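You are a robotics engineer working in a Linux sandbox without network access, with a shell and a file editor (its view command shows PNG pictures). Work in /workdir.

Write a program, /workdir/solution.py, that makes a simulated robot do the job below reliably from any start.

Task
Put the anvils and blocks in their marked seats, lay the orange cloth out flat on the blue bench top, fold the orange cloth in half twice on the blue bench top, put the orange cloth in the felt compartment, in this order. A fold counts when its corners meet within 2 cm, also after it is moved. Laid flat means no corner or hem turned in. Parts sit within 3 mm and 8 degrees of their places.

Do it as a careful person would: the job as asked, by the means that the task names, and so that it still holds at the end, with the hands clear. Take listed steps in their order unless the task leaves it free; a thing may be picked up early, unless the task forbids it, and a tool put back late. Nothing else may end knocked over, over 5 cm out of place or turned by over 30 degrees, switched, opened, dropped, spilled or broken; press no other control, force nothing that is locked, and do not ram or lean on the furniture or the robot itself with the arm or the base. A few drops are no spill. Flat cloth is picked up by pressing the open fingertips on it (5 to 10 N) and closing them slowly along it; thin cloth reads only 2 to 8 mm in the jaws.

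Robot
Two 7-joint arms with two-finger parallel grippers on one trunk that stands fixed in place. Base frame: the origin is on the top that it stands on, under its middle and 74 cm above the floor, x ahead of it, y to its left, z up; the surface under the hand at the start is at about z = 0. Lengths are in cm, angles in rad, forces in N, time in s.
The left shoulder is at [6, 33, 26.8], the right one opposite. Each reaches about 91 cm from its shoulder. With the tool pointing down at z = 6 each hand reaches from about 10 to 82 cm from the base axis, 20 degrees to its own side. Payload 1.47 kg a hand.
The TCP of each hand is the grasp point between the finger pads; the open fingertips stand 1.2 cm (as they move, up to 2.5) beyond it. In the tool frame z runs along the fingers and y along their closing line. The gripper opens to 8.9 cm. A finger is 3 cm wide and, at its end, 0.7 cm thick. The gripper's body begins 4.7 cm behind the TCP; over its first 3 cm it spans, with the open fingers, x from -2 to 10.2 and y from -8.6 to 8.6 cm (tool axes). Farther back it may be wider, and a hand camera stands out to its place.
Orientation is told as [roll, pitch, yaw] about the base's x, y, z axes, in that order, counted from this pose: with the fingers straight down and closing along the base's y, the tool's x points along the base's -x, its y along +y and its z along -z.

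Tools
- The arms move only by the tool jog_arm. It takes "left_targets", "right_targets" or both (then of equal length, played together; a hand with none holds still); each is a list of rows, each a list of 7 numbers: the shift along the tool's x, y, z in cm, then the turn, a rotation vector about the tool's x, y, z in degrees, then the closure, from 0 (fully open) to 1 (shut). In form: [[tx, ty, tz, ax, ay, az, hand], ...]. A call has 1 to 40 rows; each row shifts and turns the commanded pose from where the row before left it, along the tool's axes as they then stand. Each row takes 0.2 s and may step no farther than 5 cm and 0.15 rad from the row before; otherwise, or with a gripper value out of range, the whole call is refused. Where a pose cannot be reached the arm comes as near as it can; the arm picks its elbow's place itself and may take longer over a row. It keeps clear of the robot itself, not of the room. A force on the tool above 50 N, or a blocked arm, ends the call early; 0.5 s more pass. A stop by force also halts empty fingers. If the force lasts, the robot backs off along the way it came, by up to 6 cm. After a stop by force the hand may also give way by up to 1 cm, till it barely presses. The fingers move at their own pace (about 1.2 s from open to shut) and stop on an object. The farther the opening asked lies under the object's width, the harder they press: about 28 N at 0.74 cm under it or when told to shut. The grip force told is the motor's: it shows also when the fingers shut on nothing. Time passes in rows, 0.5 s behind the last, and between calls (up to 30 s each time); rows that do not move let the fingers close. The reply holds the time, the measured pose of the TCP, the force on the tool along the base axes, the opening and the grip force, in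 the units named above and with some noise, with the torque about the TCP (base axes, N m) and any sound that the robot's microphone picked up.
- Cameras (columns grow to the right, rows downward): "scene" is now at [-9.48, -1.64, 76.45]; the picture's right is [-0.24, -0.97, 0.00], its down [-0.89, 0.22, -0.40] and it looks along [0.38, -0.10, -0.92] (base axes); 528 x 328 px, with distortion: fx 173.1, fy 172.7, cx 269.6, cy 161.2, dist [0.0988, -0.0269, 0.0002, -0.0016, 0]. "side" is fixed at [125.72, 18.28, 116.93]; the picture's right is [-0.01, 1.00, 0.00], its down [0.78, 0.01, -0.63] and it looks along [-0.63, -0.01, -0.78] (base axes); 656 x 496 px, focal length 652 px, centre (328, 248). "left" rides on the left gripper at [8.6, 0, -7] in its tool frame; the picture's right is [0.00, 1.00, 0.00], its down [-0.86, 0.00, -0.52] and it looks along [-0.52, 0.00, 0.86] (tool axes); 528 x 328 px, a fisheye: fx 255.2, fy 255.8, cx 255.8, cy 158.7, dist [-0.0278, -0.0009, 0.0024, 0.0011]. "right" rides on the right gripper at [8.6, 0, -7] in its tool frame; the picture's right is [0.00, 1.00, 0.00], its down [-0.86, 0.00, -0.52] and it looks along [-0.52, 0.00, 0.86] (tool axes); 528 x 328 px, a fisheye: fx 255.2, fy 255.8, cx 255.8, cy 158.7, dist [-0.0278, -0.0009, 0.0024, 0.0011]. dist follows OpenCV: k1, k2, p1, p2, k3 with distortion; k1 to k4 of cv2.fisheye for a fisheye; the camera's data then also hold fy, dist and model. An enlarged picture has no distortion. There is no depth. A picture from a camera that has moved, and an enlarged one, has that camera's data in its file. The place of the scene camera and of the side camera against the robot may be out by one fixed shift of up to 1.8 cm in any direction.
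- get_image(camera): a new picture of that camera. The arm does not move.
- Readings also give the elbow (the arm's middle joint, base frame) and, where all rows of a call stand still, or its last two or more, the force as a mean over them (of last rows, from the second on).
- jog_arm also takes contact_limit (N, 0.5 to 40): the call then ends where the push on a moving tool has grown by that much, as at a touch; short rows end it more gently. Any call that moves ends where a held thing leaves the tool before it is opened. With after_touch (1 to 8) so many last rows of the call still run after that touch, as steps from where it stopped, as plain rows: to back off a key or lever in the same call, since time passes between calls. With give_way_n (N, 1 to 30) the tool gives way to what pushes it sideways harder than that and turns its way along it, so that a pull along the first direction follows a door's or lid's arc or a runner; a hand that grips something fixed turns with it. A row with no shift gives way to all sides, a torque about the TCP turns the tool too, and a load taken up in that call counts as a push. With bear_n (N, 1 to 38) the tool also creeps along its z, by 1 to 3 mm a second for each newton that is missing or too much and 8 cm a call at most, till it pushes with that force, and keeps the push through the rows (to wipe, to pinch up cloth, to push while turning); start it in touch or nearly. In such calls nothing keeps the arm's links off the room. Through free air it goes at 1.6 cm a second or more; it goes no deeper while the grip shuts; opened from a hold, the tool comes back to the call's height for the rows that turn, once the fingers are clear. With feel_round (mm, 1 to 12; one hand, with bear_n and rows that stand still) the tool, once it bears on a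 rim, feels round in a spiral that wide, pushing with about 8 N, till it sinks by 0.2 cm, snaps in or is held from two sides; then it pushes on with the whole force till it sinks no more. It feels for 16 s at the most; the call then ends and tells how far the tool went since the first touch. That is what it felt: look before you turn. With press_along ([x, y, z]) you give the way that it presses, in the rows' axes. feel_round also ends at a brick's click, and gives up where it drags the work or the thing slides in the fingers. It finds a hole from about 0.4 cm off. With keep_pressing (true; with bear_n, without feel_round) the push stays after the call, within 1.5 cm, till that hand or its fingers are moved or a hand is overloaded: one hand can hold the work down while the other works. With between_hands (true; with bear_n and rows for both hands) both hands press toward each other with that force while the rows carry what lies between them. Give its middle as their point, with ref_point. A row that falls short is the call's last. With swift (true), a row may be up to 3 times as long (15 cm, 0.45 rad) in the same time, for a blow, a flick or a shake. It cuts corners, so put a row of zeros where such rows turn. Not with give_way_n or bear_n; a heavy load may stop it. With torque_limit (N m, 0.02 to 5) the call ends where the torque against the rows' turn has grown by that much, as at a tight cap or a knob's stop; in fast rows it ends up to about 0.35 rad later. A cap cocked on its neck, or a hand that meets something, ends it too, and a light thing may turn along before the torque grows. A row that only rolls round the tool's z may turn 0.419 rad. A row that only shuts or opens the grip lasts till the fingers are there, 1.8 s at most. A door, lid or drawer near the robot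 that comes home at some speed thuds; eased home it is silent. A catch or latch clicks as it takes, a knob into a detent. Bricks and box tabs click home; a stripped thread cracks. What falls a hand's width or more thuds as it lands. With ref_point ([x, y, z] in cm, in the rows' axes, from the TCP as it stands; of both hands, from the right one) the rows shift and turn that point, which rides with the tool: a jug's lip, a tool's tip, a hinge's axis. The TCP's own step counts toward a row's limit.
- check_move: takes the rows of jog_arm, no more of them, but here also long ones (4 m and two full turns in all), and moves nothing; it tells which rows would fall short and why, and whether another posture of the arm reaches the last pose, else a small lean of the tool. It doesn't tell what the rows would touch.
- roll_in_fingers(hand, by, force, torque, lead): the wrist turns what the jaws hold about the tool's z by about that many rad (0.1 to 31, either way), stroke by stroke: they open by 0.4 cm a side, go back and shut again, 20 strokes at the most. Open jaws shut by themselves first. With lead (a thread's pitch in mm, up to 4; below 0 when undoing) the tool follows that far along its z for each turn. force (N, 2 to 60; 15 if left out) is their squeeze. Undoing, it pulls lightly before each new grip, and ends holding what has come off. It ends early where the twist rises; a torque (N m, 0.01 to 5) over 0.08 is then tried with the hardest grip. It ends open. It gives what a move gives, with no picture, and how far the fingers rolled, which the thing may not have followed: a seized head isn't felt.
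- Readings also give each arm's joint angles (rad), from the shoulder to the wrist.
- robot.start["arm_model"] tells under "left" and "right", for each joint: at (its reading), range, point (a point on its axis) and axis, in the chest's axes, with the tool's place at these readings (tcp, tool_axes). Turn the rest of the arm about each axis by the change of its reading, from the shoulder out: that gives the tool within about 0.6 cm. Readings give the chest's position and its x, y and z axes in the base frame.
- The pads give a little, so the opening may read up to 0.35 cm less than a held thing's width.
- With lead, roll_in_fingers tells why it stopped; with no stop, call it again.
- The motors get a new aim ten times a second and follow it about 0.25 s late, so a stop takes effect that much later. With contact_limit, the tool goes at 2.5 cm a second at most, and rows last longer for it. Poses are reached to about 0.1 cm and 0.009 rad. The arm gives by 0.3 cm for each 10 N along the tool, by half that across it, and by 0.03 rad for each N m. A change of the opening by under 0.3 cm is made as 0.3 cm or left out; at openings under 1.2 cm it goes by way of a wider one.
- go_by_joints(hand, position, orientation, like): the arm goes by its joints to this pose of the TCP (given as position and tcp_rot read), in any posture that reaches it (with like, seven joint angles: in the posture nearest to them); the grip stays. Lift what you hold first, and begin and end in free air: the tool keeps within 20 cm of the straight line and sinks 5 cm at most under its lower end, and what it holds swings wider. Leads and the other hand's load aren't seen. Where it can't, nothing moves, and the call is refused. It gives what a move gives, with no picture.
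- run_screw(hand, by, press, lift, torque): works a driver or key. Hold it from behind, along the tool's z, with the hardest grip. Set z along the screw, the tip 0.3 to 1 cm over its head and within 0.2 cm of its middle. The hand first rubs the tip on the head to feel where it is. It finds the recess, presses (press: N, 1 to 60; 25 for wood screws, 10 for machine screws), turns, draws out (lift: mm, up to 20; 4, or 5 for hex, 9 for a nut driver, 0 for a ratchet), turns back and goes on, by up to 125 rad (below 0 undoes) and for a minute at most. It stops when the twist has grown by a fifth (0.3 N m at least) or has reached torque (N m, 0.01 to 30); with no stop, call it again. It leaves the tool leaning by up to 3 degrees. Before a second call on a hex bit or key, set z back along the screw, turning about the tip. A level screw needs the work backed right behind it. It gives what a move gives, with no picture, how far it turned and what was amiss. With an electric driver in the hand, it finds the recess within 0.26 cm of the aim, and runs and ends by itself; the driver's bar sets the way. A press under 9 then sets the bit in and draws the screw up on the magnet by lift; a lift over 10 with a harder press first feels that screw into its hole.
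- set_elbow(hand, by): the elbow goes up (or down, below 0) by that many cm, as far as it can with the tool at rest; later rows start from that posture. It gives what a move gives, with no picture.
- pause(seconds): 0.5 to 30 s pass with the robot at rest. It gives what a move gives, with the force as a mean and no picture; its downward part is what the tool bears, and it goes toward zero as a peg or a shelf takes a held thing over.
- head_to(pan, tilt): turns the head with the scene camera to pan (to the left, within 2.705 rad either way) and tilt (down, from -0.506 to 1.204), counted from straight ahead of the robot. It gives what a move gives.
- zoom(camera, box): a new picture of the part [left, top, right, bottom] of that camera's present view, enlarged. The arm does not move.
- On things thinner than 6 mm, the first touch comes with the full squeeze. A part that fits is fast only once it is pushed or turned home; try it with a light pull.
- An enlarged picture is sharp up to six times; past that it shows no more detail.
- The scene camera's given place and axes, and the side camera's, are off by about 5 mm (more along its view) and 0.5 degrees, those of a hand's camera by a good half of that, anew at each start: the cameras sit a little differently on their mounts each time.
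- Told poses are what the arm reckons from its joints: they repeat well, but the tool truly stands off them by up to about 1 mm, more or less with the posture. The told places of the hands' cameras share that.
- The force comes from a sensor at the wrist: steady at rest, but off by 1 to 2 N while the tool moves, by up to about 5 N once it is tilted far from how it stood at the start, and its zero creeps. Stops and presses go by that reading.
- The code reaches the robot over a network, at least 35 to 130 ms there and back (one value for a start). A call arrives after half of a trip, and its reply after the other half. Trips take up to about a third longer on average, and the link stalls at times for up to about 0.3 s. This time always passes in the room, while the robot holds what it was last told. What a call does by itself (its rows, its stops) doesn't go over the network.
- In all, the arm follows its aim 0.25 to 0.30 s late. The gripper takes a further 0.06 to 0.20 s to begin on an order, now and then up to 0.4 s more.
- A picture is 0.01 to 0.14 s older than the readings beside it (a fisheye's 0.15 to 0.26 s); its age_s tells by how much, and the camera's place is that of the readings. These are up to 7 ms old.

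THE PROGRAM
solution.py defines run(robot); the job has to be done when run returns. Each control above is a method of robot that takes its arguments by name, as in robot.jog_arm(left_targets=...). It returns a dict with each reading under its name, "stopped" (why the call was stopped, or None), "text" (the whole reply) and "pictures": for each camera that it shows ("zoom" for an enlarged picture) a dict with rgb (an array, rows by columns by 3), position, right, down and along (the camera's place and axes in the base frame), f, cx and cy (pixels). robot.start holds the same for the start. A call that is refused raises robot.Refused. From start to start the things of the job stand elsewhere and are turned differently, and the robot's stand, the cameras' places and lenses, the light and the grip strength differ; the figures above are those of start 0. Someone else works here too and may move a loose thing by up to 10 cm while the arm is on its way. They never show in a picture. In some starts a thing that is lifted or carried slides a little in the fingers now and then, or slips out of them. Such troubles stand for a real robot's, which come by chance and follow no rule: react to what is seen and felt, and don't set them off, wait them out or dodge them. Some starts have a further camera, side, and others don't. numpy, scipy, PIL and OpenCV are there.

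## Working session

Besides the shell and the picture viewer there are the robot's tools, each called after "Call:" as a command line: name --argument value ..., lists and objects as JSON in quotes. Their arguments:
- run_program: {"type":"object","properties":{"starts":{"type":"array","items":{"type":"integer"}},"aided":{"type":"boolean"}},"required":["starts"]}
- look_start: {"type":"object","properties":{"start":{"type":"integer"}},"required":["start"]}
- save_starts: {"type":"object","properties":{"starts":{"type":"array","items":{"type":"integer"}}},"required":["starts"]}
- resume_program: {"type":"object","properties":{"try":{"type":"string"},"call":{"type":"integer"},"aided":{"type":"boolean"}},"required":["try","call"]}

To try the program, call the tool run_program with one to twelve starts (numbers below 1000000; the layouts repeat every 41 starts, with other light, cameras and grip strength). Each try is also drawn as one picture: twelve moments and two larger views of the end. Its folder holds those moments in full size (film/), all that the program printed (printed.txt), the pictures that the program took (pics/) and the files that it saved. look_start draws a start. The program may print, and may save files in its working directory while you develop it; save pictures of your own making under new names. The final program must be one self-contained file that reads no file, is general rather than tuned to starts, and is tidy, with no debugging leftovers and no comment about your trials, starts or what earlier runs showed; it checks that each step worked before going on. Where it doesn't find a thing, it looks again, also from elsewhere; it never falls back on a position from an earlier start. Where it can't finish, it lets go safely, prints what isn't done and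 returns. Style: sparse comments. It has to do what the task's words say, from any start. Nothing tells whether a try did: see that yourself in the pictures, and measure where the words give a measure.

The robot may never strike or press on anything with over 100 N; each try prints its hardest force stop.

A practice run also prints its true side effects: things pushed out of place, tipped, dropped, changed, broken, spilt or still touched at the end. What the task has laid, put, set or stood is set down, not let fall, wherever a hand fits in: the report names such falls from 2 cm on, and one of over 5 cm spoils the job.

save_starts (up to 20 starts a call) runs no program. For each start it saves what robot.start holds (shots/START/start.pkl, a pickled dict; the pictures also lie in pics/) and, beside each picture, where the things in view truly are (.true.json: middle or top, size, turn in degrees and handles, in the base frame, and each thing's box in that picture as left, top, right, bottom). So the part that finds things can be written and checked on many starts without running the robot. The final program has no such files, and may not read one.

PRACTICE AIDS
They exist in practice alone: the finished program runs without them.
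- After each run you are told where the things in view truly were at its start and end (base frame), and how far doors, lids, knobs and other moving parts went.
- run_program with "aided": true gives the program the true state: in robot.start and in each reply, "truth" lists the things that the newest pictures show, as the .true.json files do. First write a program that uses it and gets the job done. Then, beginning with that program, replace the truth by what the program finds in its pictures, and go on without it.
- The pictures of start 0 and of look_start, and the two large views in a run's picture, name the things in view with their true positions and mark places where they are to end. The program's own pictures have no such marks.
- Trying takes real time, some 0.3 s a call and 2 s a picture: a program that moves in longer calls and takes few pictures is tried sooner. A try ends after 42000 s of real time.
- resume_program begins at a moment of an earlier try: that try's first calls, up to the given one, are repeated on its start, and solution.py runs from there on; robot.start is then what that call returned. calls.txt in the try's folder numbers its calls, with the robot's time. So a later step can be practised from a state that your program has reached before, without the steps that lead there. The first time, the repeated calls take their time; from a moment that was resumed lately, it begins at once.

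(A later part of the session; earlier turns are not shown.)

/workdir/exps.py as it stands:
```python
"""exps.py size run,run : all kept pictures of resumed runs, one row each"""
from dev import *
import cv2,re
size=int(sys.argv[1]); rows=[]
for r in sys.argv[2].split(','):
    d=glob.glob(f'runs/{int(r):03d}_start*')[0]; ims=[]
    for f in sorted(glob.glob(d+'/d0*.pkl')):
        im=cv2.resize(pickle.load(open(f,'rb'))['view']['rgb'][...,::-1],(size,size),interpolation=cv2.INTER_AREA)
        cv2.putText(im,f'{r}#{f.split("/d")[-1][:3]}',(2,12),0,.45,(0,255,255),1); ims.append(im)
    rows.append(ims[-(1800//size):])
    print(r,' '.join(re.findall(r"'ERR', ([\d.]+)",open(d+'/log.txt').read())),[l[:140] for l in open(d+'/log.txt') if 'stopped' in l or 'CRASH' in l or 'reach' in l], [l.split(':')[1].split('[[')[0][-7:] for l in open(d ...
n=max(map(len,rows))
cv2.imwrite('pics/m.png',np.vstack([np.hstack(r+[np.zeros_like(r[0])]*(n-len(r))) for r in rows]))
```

Call:
resume_program --try "049_start473" --call 153 --aided true

```text
start 473: the program ran to its end; ended at 343 s after 17 calls; force stops 0; side effects: none; picture: runs/055_start473/film.png
truly, at the start (base frame, cm): flat anvil middle [45.7, -16.2, 1.6], turned 62.0 degrees; vee anvil middle [30.9, -23.8, 3.5], turned 45.0 degrees; steel hardness block middle [26.2, -29.5, 2.1], turned 12.0 degrees; brass hardness block middle [38.8, -20.4, 2.1], turned 39.0 degrees; orange cloth middle [51.7, 15.5, 2.2], its own corners [[44.2, 17.2, 0.4], [56.2, 23.8, 1.3], [50.1, 22.5, 4.5], [49.0, 7.4, 0.1]], 23% lying open; blue bench top top [24.7, 8.5, 0.0], turned 45.0 degrees; felt compartment top [18.6, -6.5, 1.8], turned 45.0 degrees; anvil case middle [20.6, -8.6, 2.7], turned 45.0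 degrees; anvil case work board middle [23.0, -11.0, 1.7], turned 45.0 degrees
truly, at the end (base frame, cm): flat anvil middle [45.7, -16.2, 1.6], turned 62.0 degrees; vee anvil middle [30.9, -23.8, 3.5], turned 45.0 degrees; steel hardness block middle [26.2, -29.5, 2.1], turned 12.0 degrees; brass hardness block middle [38.8, -20.4, 2.1], turned 39.0 degrees; orange cloth middle [54.9, 30.3, 0.6], its own corners [[45.6, 22.2, 0.3], [52.9, 27.2, 0.8], [45.8, 25.6, 0.5], [45.6, 22.5, 0.4]], 26% lying open; blue bench top top [24.7, 8.5, 0.0], turned 45.0 degrees; felt compartment top [18.6, -6.5, 1.8], turned 45.0 degrees; anvil case middle [20.6, -8.6, 2.7], turned 45.0 degrees; anvil case work board middle [23.0, -11.0, 1.7], turned 45.0 degrees
```

Call:
resume_program --try "049_start473" --call 153 --aided true

```text
start 473: the program ran to its end; ended at 339 s after 15 calls; force stops 0; side effects: none; picture: runs/056_start473/film.png
truly, at the start (base frame, cm): flat anvil middle [45.7, -16.2, 1.6], turned 62.0 degrees; vee anvil middle [30.9, -23.8, 3.5], turned 45.0 degrees; steel hardness block middle [26.2, -29.5, 2.1], turned 12.0 degrees; brass hardness block middle [38.8, -20.4, 2.1], turned 39.0 degrees; orange cloth middle [51.7, 15.5, 2.2], its own corners [[44.2, 17.2, 0.4], [56.2, 23.8, 1.3], [50.1, 22.5, 4.5], [49.0, 7.4, 0.1]], 23% lying open; blue bench top top [24.7, 8.5, 0.0], turned 45.0 degrees; felt compartment top [18.6, -6.5, 1.8], turned 45.0 degrees; anvil case middle [20.6, -8.6, 2.7], turned 45.0 degrees; anvil case work board middle [23.0, -11.0, 1.7], turned 45.0 degrees
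truly, at the end (base frame, cm): flat anvil middle [45.7, -16.2, 1.6], turned 62.0 degrees; vee anvil middle [30.9, -23.8, 3.5], turned 45.0 degrees; steel hardness block middle [26.2, -29.5, 2.1], turned 12.0 degrees; brass hardness block middle [38.8, -20.4, 2.1], turned 39.0 degrees; orange cloth middle [50.9, 25.2, 0.6], its own corners [[41.5, 21.5, 0.3], [41.9, 22.6, 1.2], [41.8, 22.5, 0.5], [41.7, 21.7, 0.3]], 25% lying open; blue bench top top [24.7, 8.5, 0.0], turned 45.0 degrees; felt compartment top [18.6, -6.5, 1.8], turned 45.0 degrees; anvil case middle [20.6, -8.6, 2.7], turned 45.0 degrees; anvil case work board middle [23.0, -11.0, 1.7], turned 45.0 degrees
```

```bash
cd /workdir; python exps.py 300 54,55,56
```

```text
54 1.05 [] ['206.97 ', '203.16 ']
55 8.86 [] ['259.14 ', '255.53 ']
56 1.48 [] ['247.39 ']
```

View /workdir/pics/m.png

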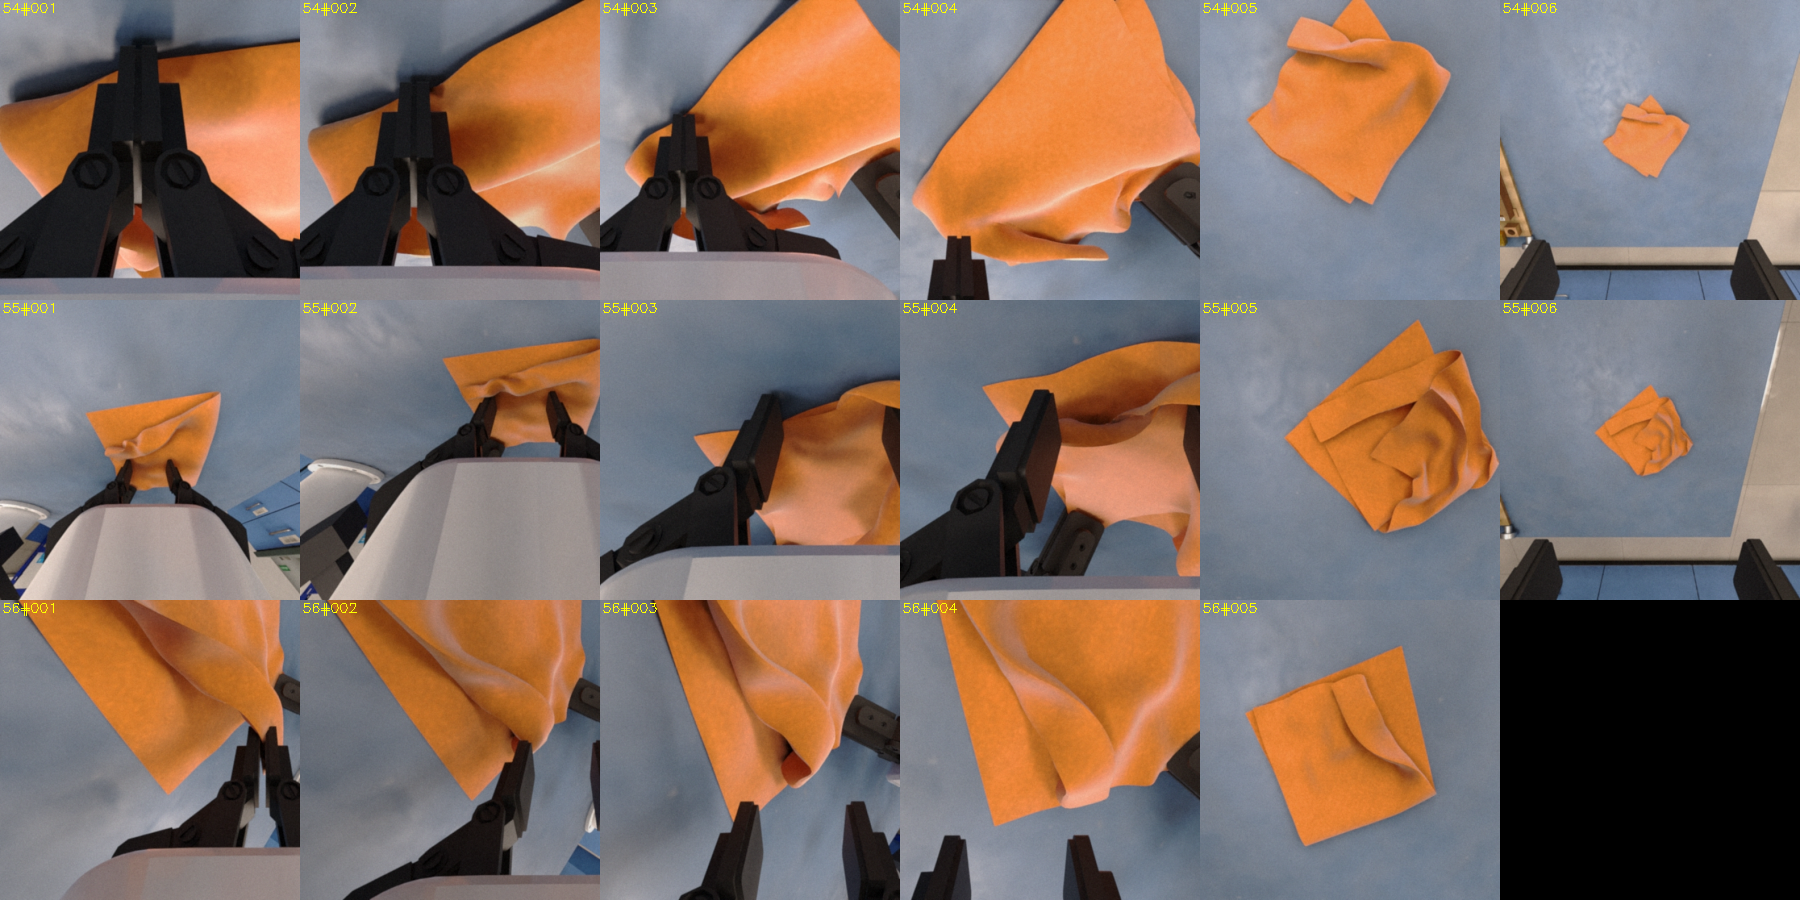

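```bash
cd /workdir
grep -n "for inset\|Flip(rig\|self.pinch(hold, 0.9\|3\.1" src/fold_v7.txt src/fold_v8.txt src/fold_v9.txt | cut -c1-170
for r in 043 046 048 049; do echo == $r; for f in runs/${r}_start*/log.txt; do awk '/ACT: f2/{on=1} /ACT: (st|f1|D|R|H)/{on=0} on&&/closed:/{printf "%s%s ", $4,$5} on&&/pinched:/{printf "=>%s | ", $4}' $f; done; echo; done; grep -n "corner: #29\|peek: #28" -A3 runs/049_start473/log.txt | cut -c1-170; awk '$2>283 && $2<297' runs/049_start473/calls.txt | tr '\n' ';'
```

```text
src/fold_v7.txt:45:        super().__init__(rig, {"left": (corner([width - self.inset, FINGER_IN + 0.1, 0]), corner.R[:, 0])}, [1], V.get("gape", 3.1))
src/fold_v7.txt:252:        hold = Flip(rig, corner, width)
src/fold_v7.txt:253:        self.pinch(hold, 0.9, V.get("thinnest", 0))
src/fold_v8.txt:266:        for inset, gape, cant in ((2.6, 3.1, V.get("cant", -0.06)), (3.0, 3.5, -0.08), (3.9, 3.4, 0)):
src/fold_v8.txt:267:            hold = Flip(rig, corner, width - inset, gape, cant)
src/fold_v8.txt:269:                self.pinch(hold, 0.9)
src/fold_v9.txt:262:        for inset, gape in (V.get("pinch", (3.9, 3.4)), (4.4, 3.7), (5.0, 4.1)):
src/fold_v9.txt:263:            above = Flip(rig, corner, width - inset, gape).jaws("left", 7).shifted(9 * UP)
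src/fold_v9.txt:267:            hold = Flip(rig, corner, width - inset, gape)
src/fold_v9.txt:269:                self.pinch(hold, 0.9)
== 043
3.10[(0.0, =>[0.0] | 3.10[(0.0, =>[0.0] | 3.10[(0.0, =>[0.0] | 3.10[(0.2, =>[0.2] | 3.10[(0.0, =>[0.0] | 3.10[(0.39, =>[0.2] | 3.10[(0.0, =>[0.0] | 3.10[(0.13, =>[0.08] | 3.10[(0.08, =>[0.08] | 3.10[(0.21, =>[0.21] | 3.10[(0.15, =>[0.08] | 3.10[(0.0, =>[0.0] | 3.10[(0.23, =>[0.21] | 3.10[(0.0, =>[0.0] | 3.10[(0.59, =>[0.2] | 3.10[(0.2, =>[0.2] | 3.10[(0.0, =>[0.0] | 
== 046
3.10[(0.23, =>[0.23] | 3.10[(0.21, =>[0.21] | 3.10[(0.0, =>[0.0] | 3.50[(0.0, =>[0.0] | 3.40[(0.0, =>[0.0] | 3.10[(0.19, =>[0.19] | 3.10[(0.0, =>[0.0] | 3.50[(0.0, =>[0.0] | 3.40[(0.26, =>[0.26] | 3.10[(0.0, =>[0.0] | 3.50[(0.23, =>[0.21] | 3.10[(0.73, =>[0.21] | 3.10[(0.0, =>[0.0] | 3.50[(0.0, =>[0.0] | 3.40[(0.23, =>[0.23] | 3.10[(0.0, =>[0.0] | 3.50[(0.0, =>[0.0] | 3.40[(0.21, =>[0.21] | 3.10[(0.0, =>[0.0] | 3.10[(0.53, =>[0.19] | 3.10[(0.0, =>[0.0] | 3.50[(0.0, =>[0.0] | 3.40[(0.19, =>[0.19] | 3.10[(0.12, =>[0.08] | 3.50[(0.0, =>[0.0] | 3.40[(0.2, =>[0.2] | 3.10[(0.0, =>[0.0] | 3.50[(0.08, =>[0.04] | 3.40[(0.48, =>[0.23] | 3.10[(0.77, =>[0.2] | 3.10[(0.0, =>[0.0] | 3.50[(0.0, =>[0.0] | 3.40[(0.27, =>[0.27] | 3.10[(0.0, =>[0.0] | 3.50[(0.0, =>[0.0] | 3.40[(0.2, =>[0.2] | 3.10[(0.16, =>[0.16] | 3.10[(0.17, =>[0.17] | 
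== 048
3.00[(0.0, =>[0.0] | 3.70[(0.21, =>[0.21] | 3.00[(0.0, =>[0.0] | 3.70[(0.36, =>[0.36] | 3.00[(0.0, =>[0.0] | 3.70[(0.2, =>[0.2] | 3.00[(0.0, =>[0.0] | 3.70[(0.2, =>[0.2] | 3.40[(0.17, =>[0.17] | 3.40[(0.0, =>[0.0] | 3.70[(0.21, =>[0.21] | 3.00[(0.15, =>[0.15] | 3.00[(0.0, =>[0.0] | 3.70[(0.0, =>[0.0] | 4.10[(0.27, =>[0.23] | 3.40[(0.0, =>[0.0] | 3.70[(0.15, =>[0.15] | 3.00[(0.0, =>[0.0] | 3.70[(0.2, =>[0.2] | 3.40[(0.0, =>[0.0] | 3.70[(0.68, =>[0.65] | 3.40[(0.0, =>[0.0] | 3.70[(0.0, =>[0.0] | 4.10[(0.48, =>[0.18] | 
== 049
3.80[(0.2, =>[0.2] | 3.80[(0.64, =>[0.59] | 3.80[(0.25, =>[0.25] | 3.80[(0.24, =>[0.24] | 3.80[(0.19, =>[0.19] | 3.80[(0.6, =>[0.6] | 3.80[(0.24, =>[0.24] | 3.80[(0.39, =>[0.39] | 3.80[(0.35, =>[0.35] | 3.80[(0.53, =>[0.53] | 3.80[(0.42, =>[0.42] | 3.80[(0.64, =>[0.64] | 3.80[(0.45, =>[0.39] | 3.80[(0.62, =>[0.2] | 3.80[(0.23, =>[0.23] | 3.80[(0.21, =>[0.21] | 3.80[(0.21, =>[0.21] | 3.80[(0.24, =>[0.24] | 3.80[(0.56, =>[0.56] | 
182:[288 749] peek: #28 [ 41.95 -22.6   -0.  ] ([[36.1, 8.0, 0.3], [43.0, -20.5, 2.7], [43.1, -20.6, 2.9], [36.6, 7.9, 0.4]], 2.9, 0.51)
183-[293 763] jog: {'left': ([73.19, 17.78, 10.79])}  
184:[293 764] corner: #29 left [ 57.11 -20.03  -0.  ] -0.08 -0.27 0.17 0.20 ([[36.1, 8.0, 0.3], [43.0, -20.5, 2.7], [43.1, -20.6, 2.9], [36.6, 7.9, 0.4]], 2.9, 0.51)
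185-[296 777] jog: {'left': ([72.04, 16.44,  2.58])}  
186-[296 777] down: {'left': (([-0.6,  0. ,  3.6]), ([0.05, 0.01, 0.01]))} [np.float64(0.0)]
187-[299 792] jog: {'left': ([71.12, 14.93,  2.63])}  
132 284.3 s jog_arm;133 287.3 s jog_arm;134 288.5 s jog_arm;135 288.6 s zoom;136 292.6 s jog_arm;137 292.7 s zoom;138 295.9 s jog_arm;
```

```bash
cd /workdir; cat t34.py; python t34.py 43,46,48 200
```

```text
"""t34.py runs size : the look after each fold 2, cropped"""
from dev import *
import re,cv2
load_src(globals(),"base","shapes","vision"); exec(DEVSRC)
ims=[];size=int(sys.argv[2]); back=int(sys.argv[3]) if len(sys.argv)>3 else 0
for run in map(int,sys.argv[1].split(',')):
  for f in sorted(glob.glob(f'runs/{run:03d}_start*/log.txt')):
    L=[l.split('] ',1)[1].strip() for l in open(f) if ' jog:' not in l]; s=int(re.search(r'start(\d+)',f)[1])
    for i,l in enumerate(L):
        if l.startswith('joints'):
            t=next((t for t in L[i:] if t.startswith('look')),None)
            if not t: continue
            n=int(re.search(r'#(\d+)',t)[1]); d=kept(run,s,n); v=d['view']; c=np.mean(d['outline'],0)
            a=max(j for j in range(i) if L[j]=='ACT: f2'); cl=[x for x in L[a:i] if x.startswith('closed')][-1].split()[1]; w=[x for x in L[a:i] if x.startswith('pinched')][-1].split()[1]
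            p=v.project(c); r=11.5*v.f[0]/norm(c-v.pose.p); k=size/2/r
            im=cv2.warpAffine(v.rgb[...,::-1],np.float32([[k,0,size/2-k*p[0]],[0,k,size/2-k*p[1]]]),(size,size),flags=cv2.INTER_CUBIC)
            cv2.putText(im,f'{run} {s}#{n} g{cl} {w}',(2,12),0,.42,(0,255,255),1); ims.append(im)
cols=1560//size
ims+=[np.zeros_like(ims[0])]*(-len(ims)%cols)
cv2.imwrite('pics/m.png',np.vstack([np.hstack(ims[i:i+cols]) for i in range(0,len(ims),cols)]))
```

View /workdir/pics/m.png

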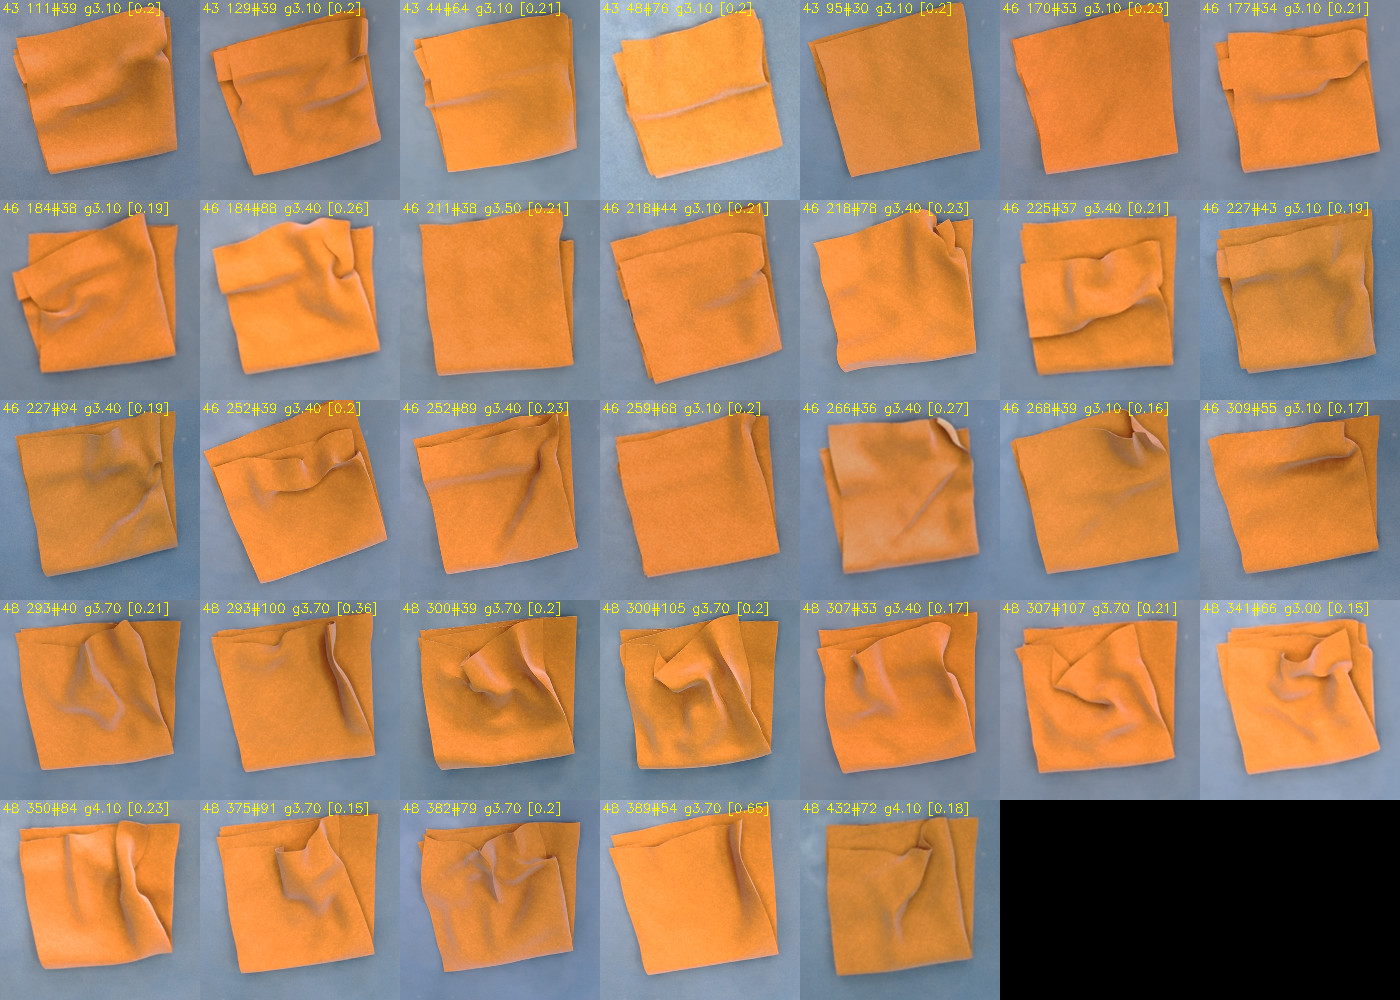

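```bash
cd /workdir; wc -l src/*.py; cat build.sh
```

```text
    43 src/_x.py
   312 src/base.py
   408 src/cloth.py
   102 src/devhooks.py
    44 src/exp1.py
    26 src/exp10.py
    30 src/exp11.py
    86 src/exp12.py
    21 src/exp2.py
    17 src/exp3.py
   132 src/exp4.py
    59 src/exp5.py
    50 src/exp6.py
    23 src/exp7.py
    49 src/exp8.py
    15 src/exp9.py
   363 src/fold.py
    13 src/known.py
    33 src/main.py
   346 src/parts.py
    26 src/run_all.py
    34 src/run_cloth.py
    10 src/run_parts.py
    46 src/run_res.py
   168 src/shapes.py
   171 src/spread.py
   272 src/survey.py
   189 src/vision.py
  3088 total
#!/bin/bash
# usage: build.sh main-file [more modules]
cd /workdir/src
m=$1
C="cloth.py spread.py fold.py"
cat base.py shapes.py vision.py survey.py parts.py $C main.py devhooks.py $m.py > ../solution.py
python -m pyflakes ../solution.py 2>/dev/null || python -m py_compile ../solution.py
```

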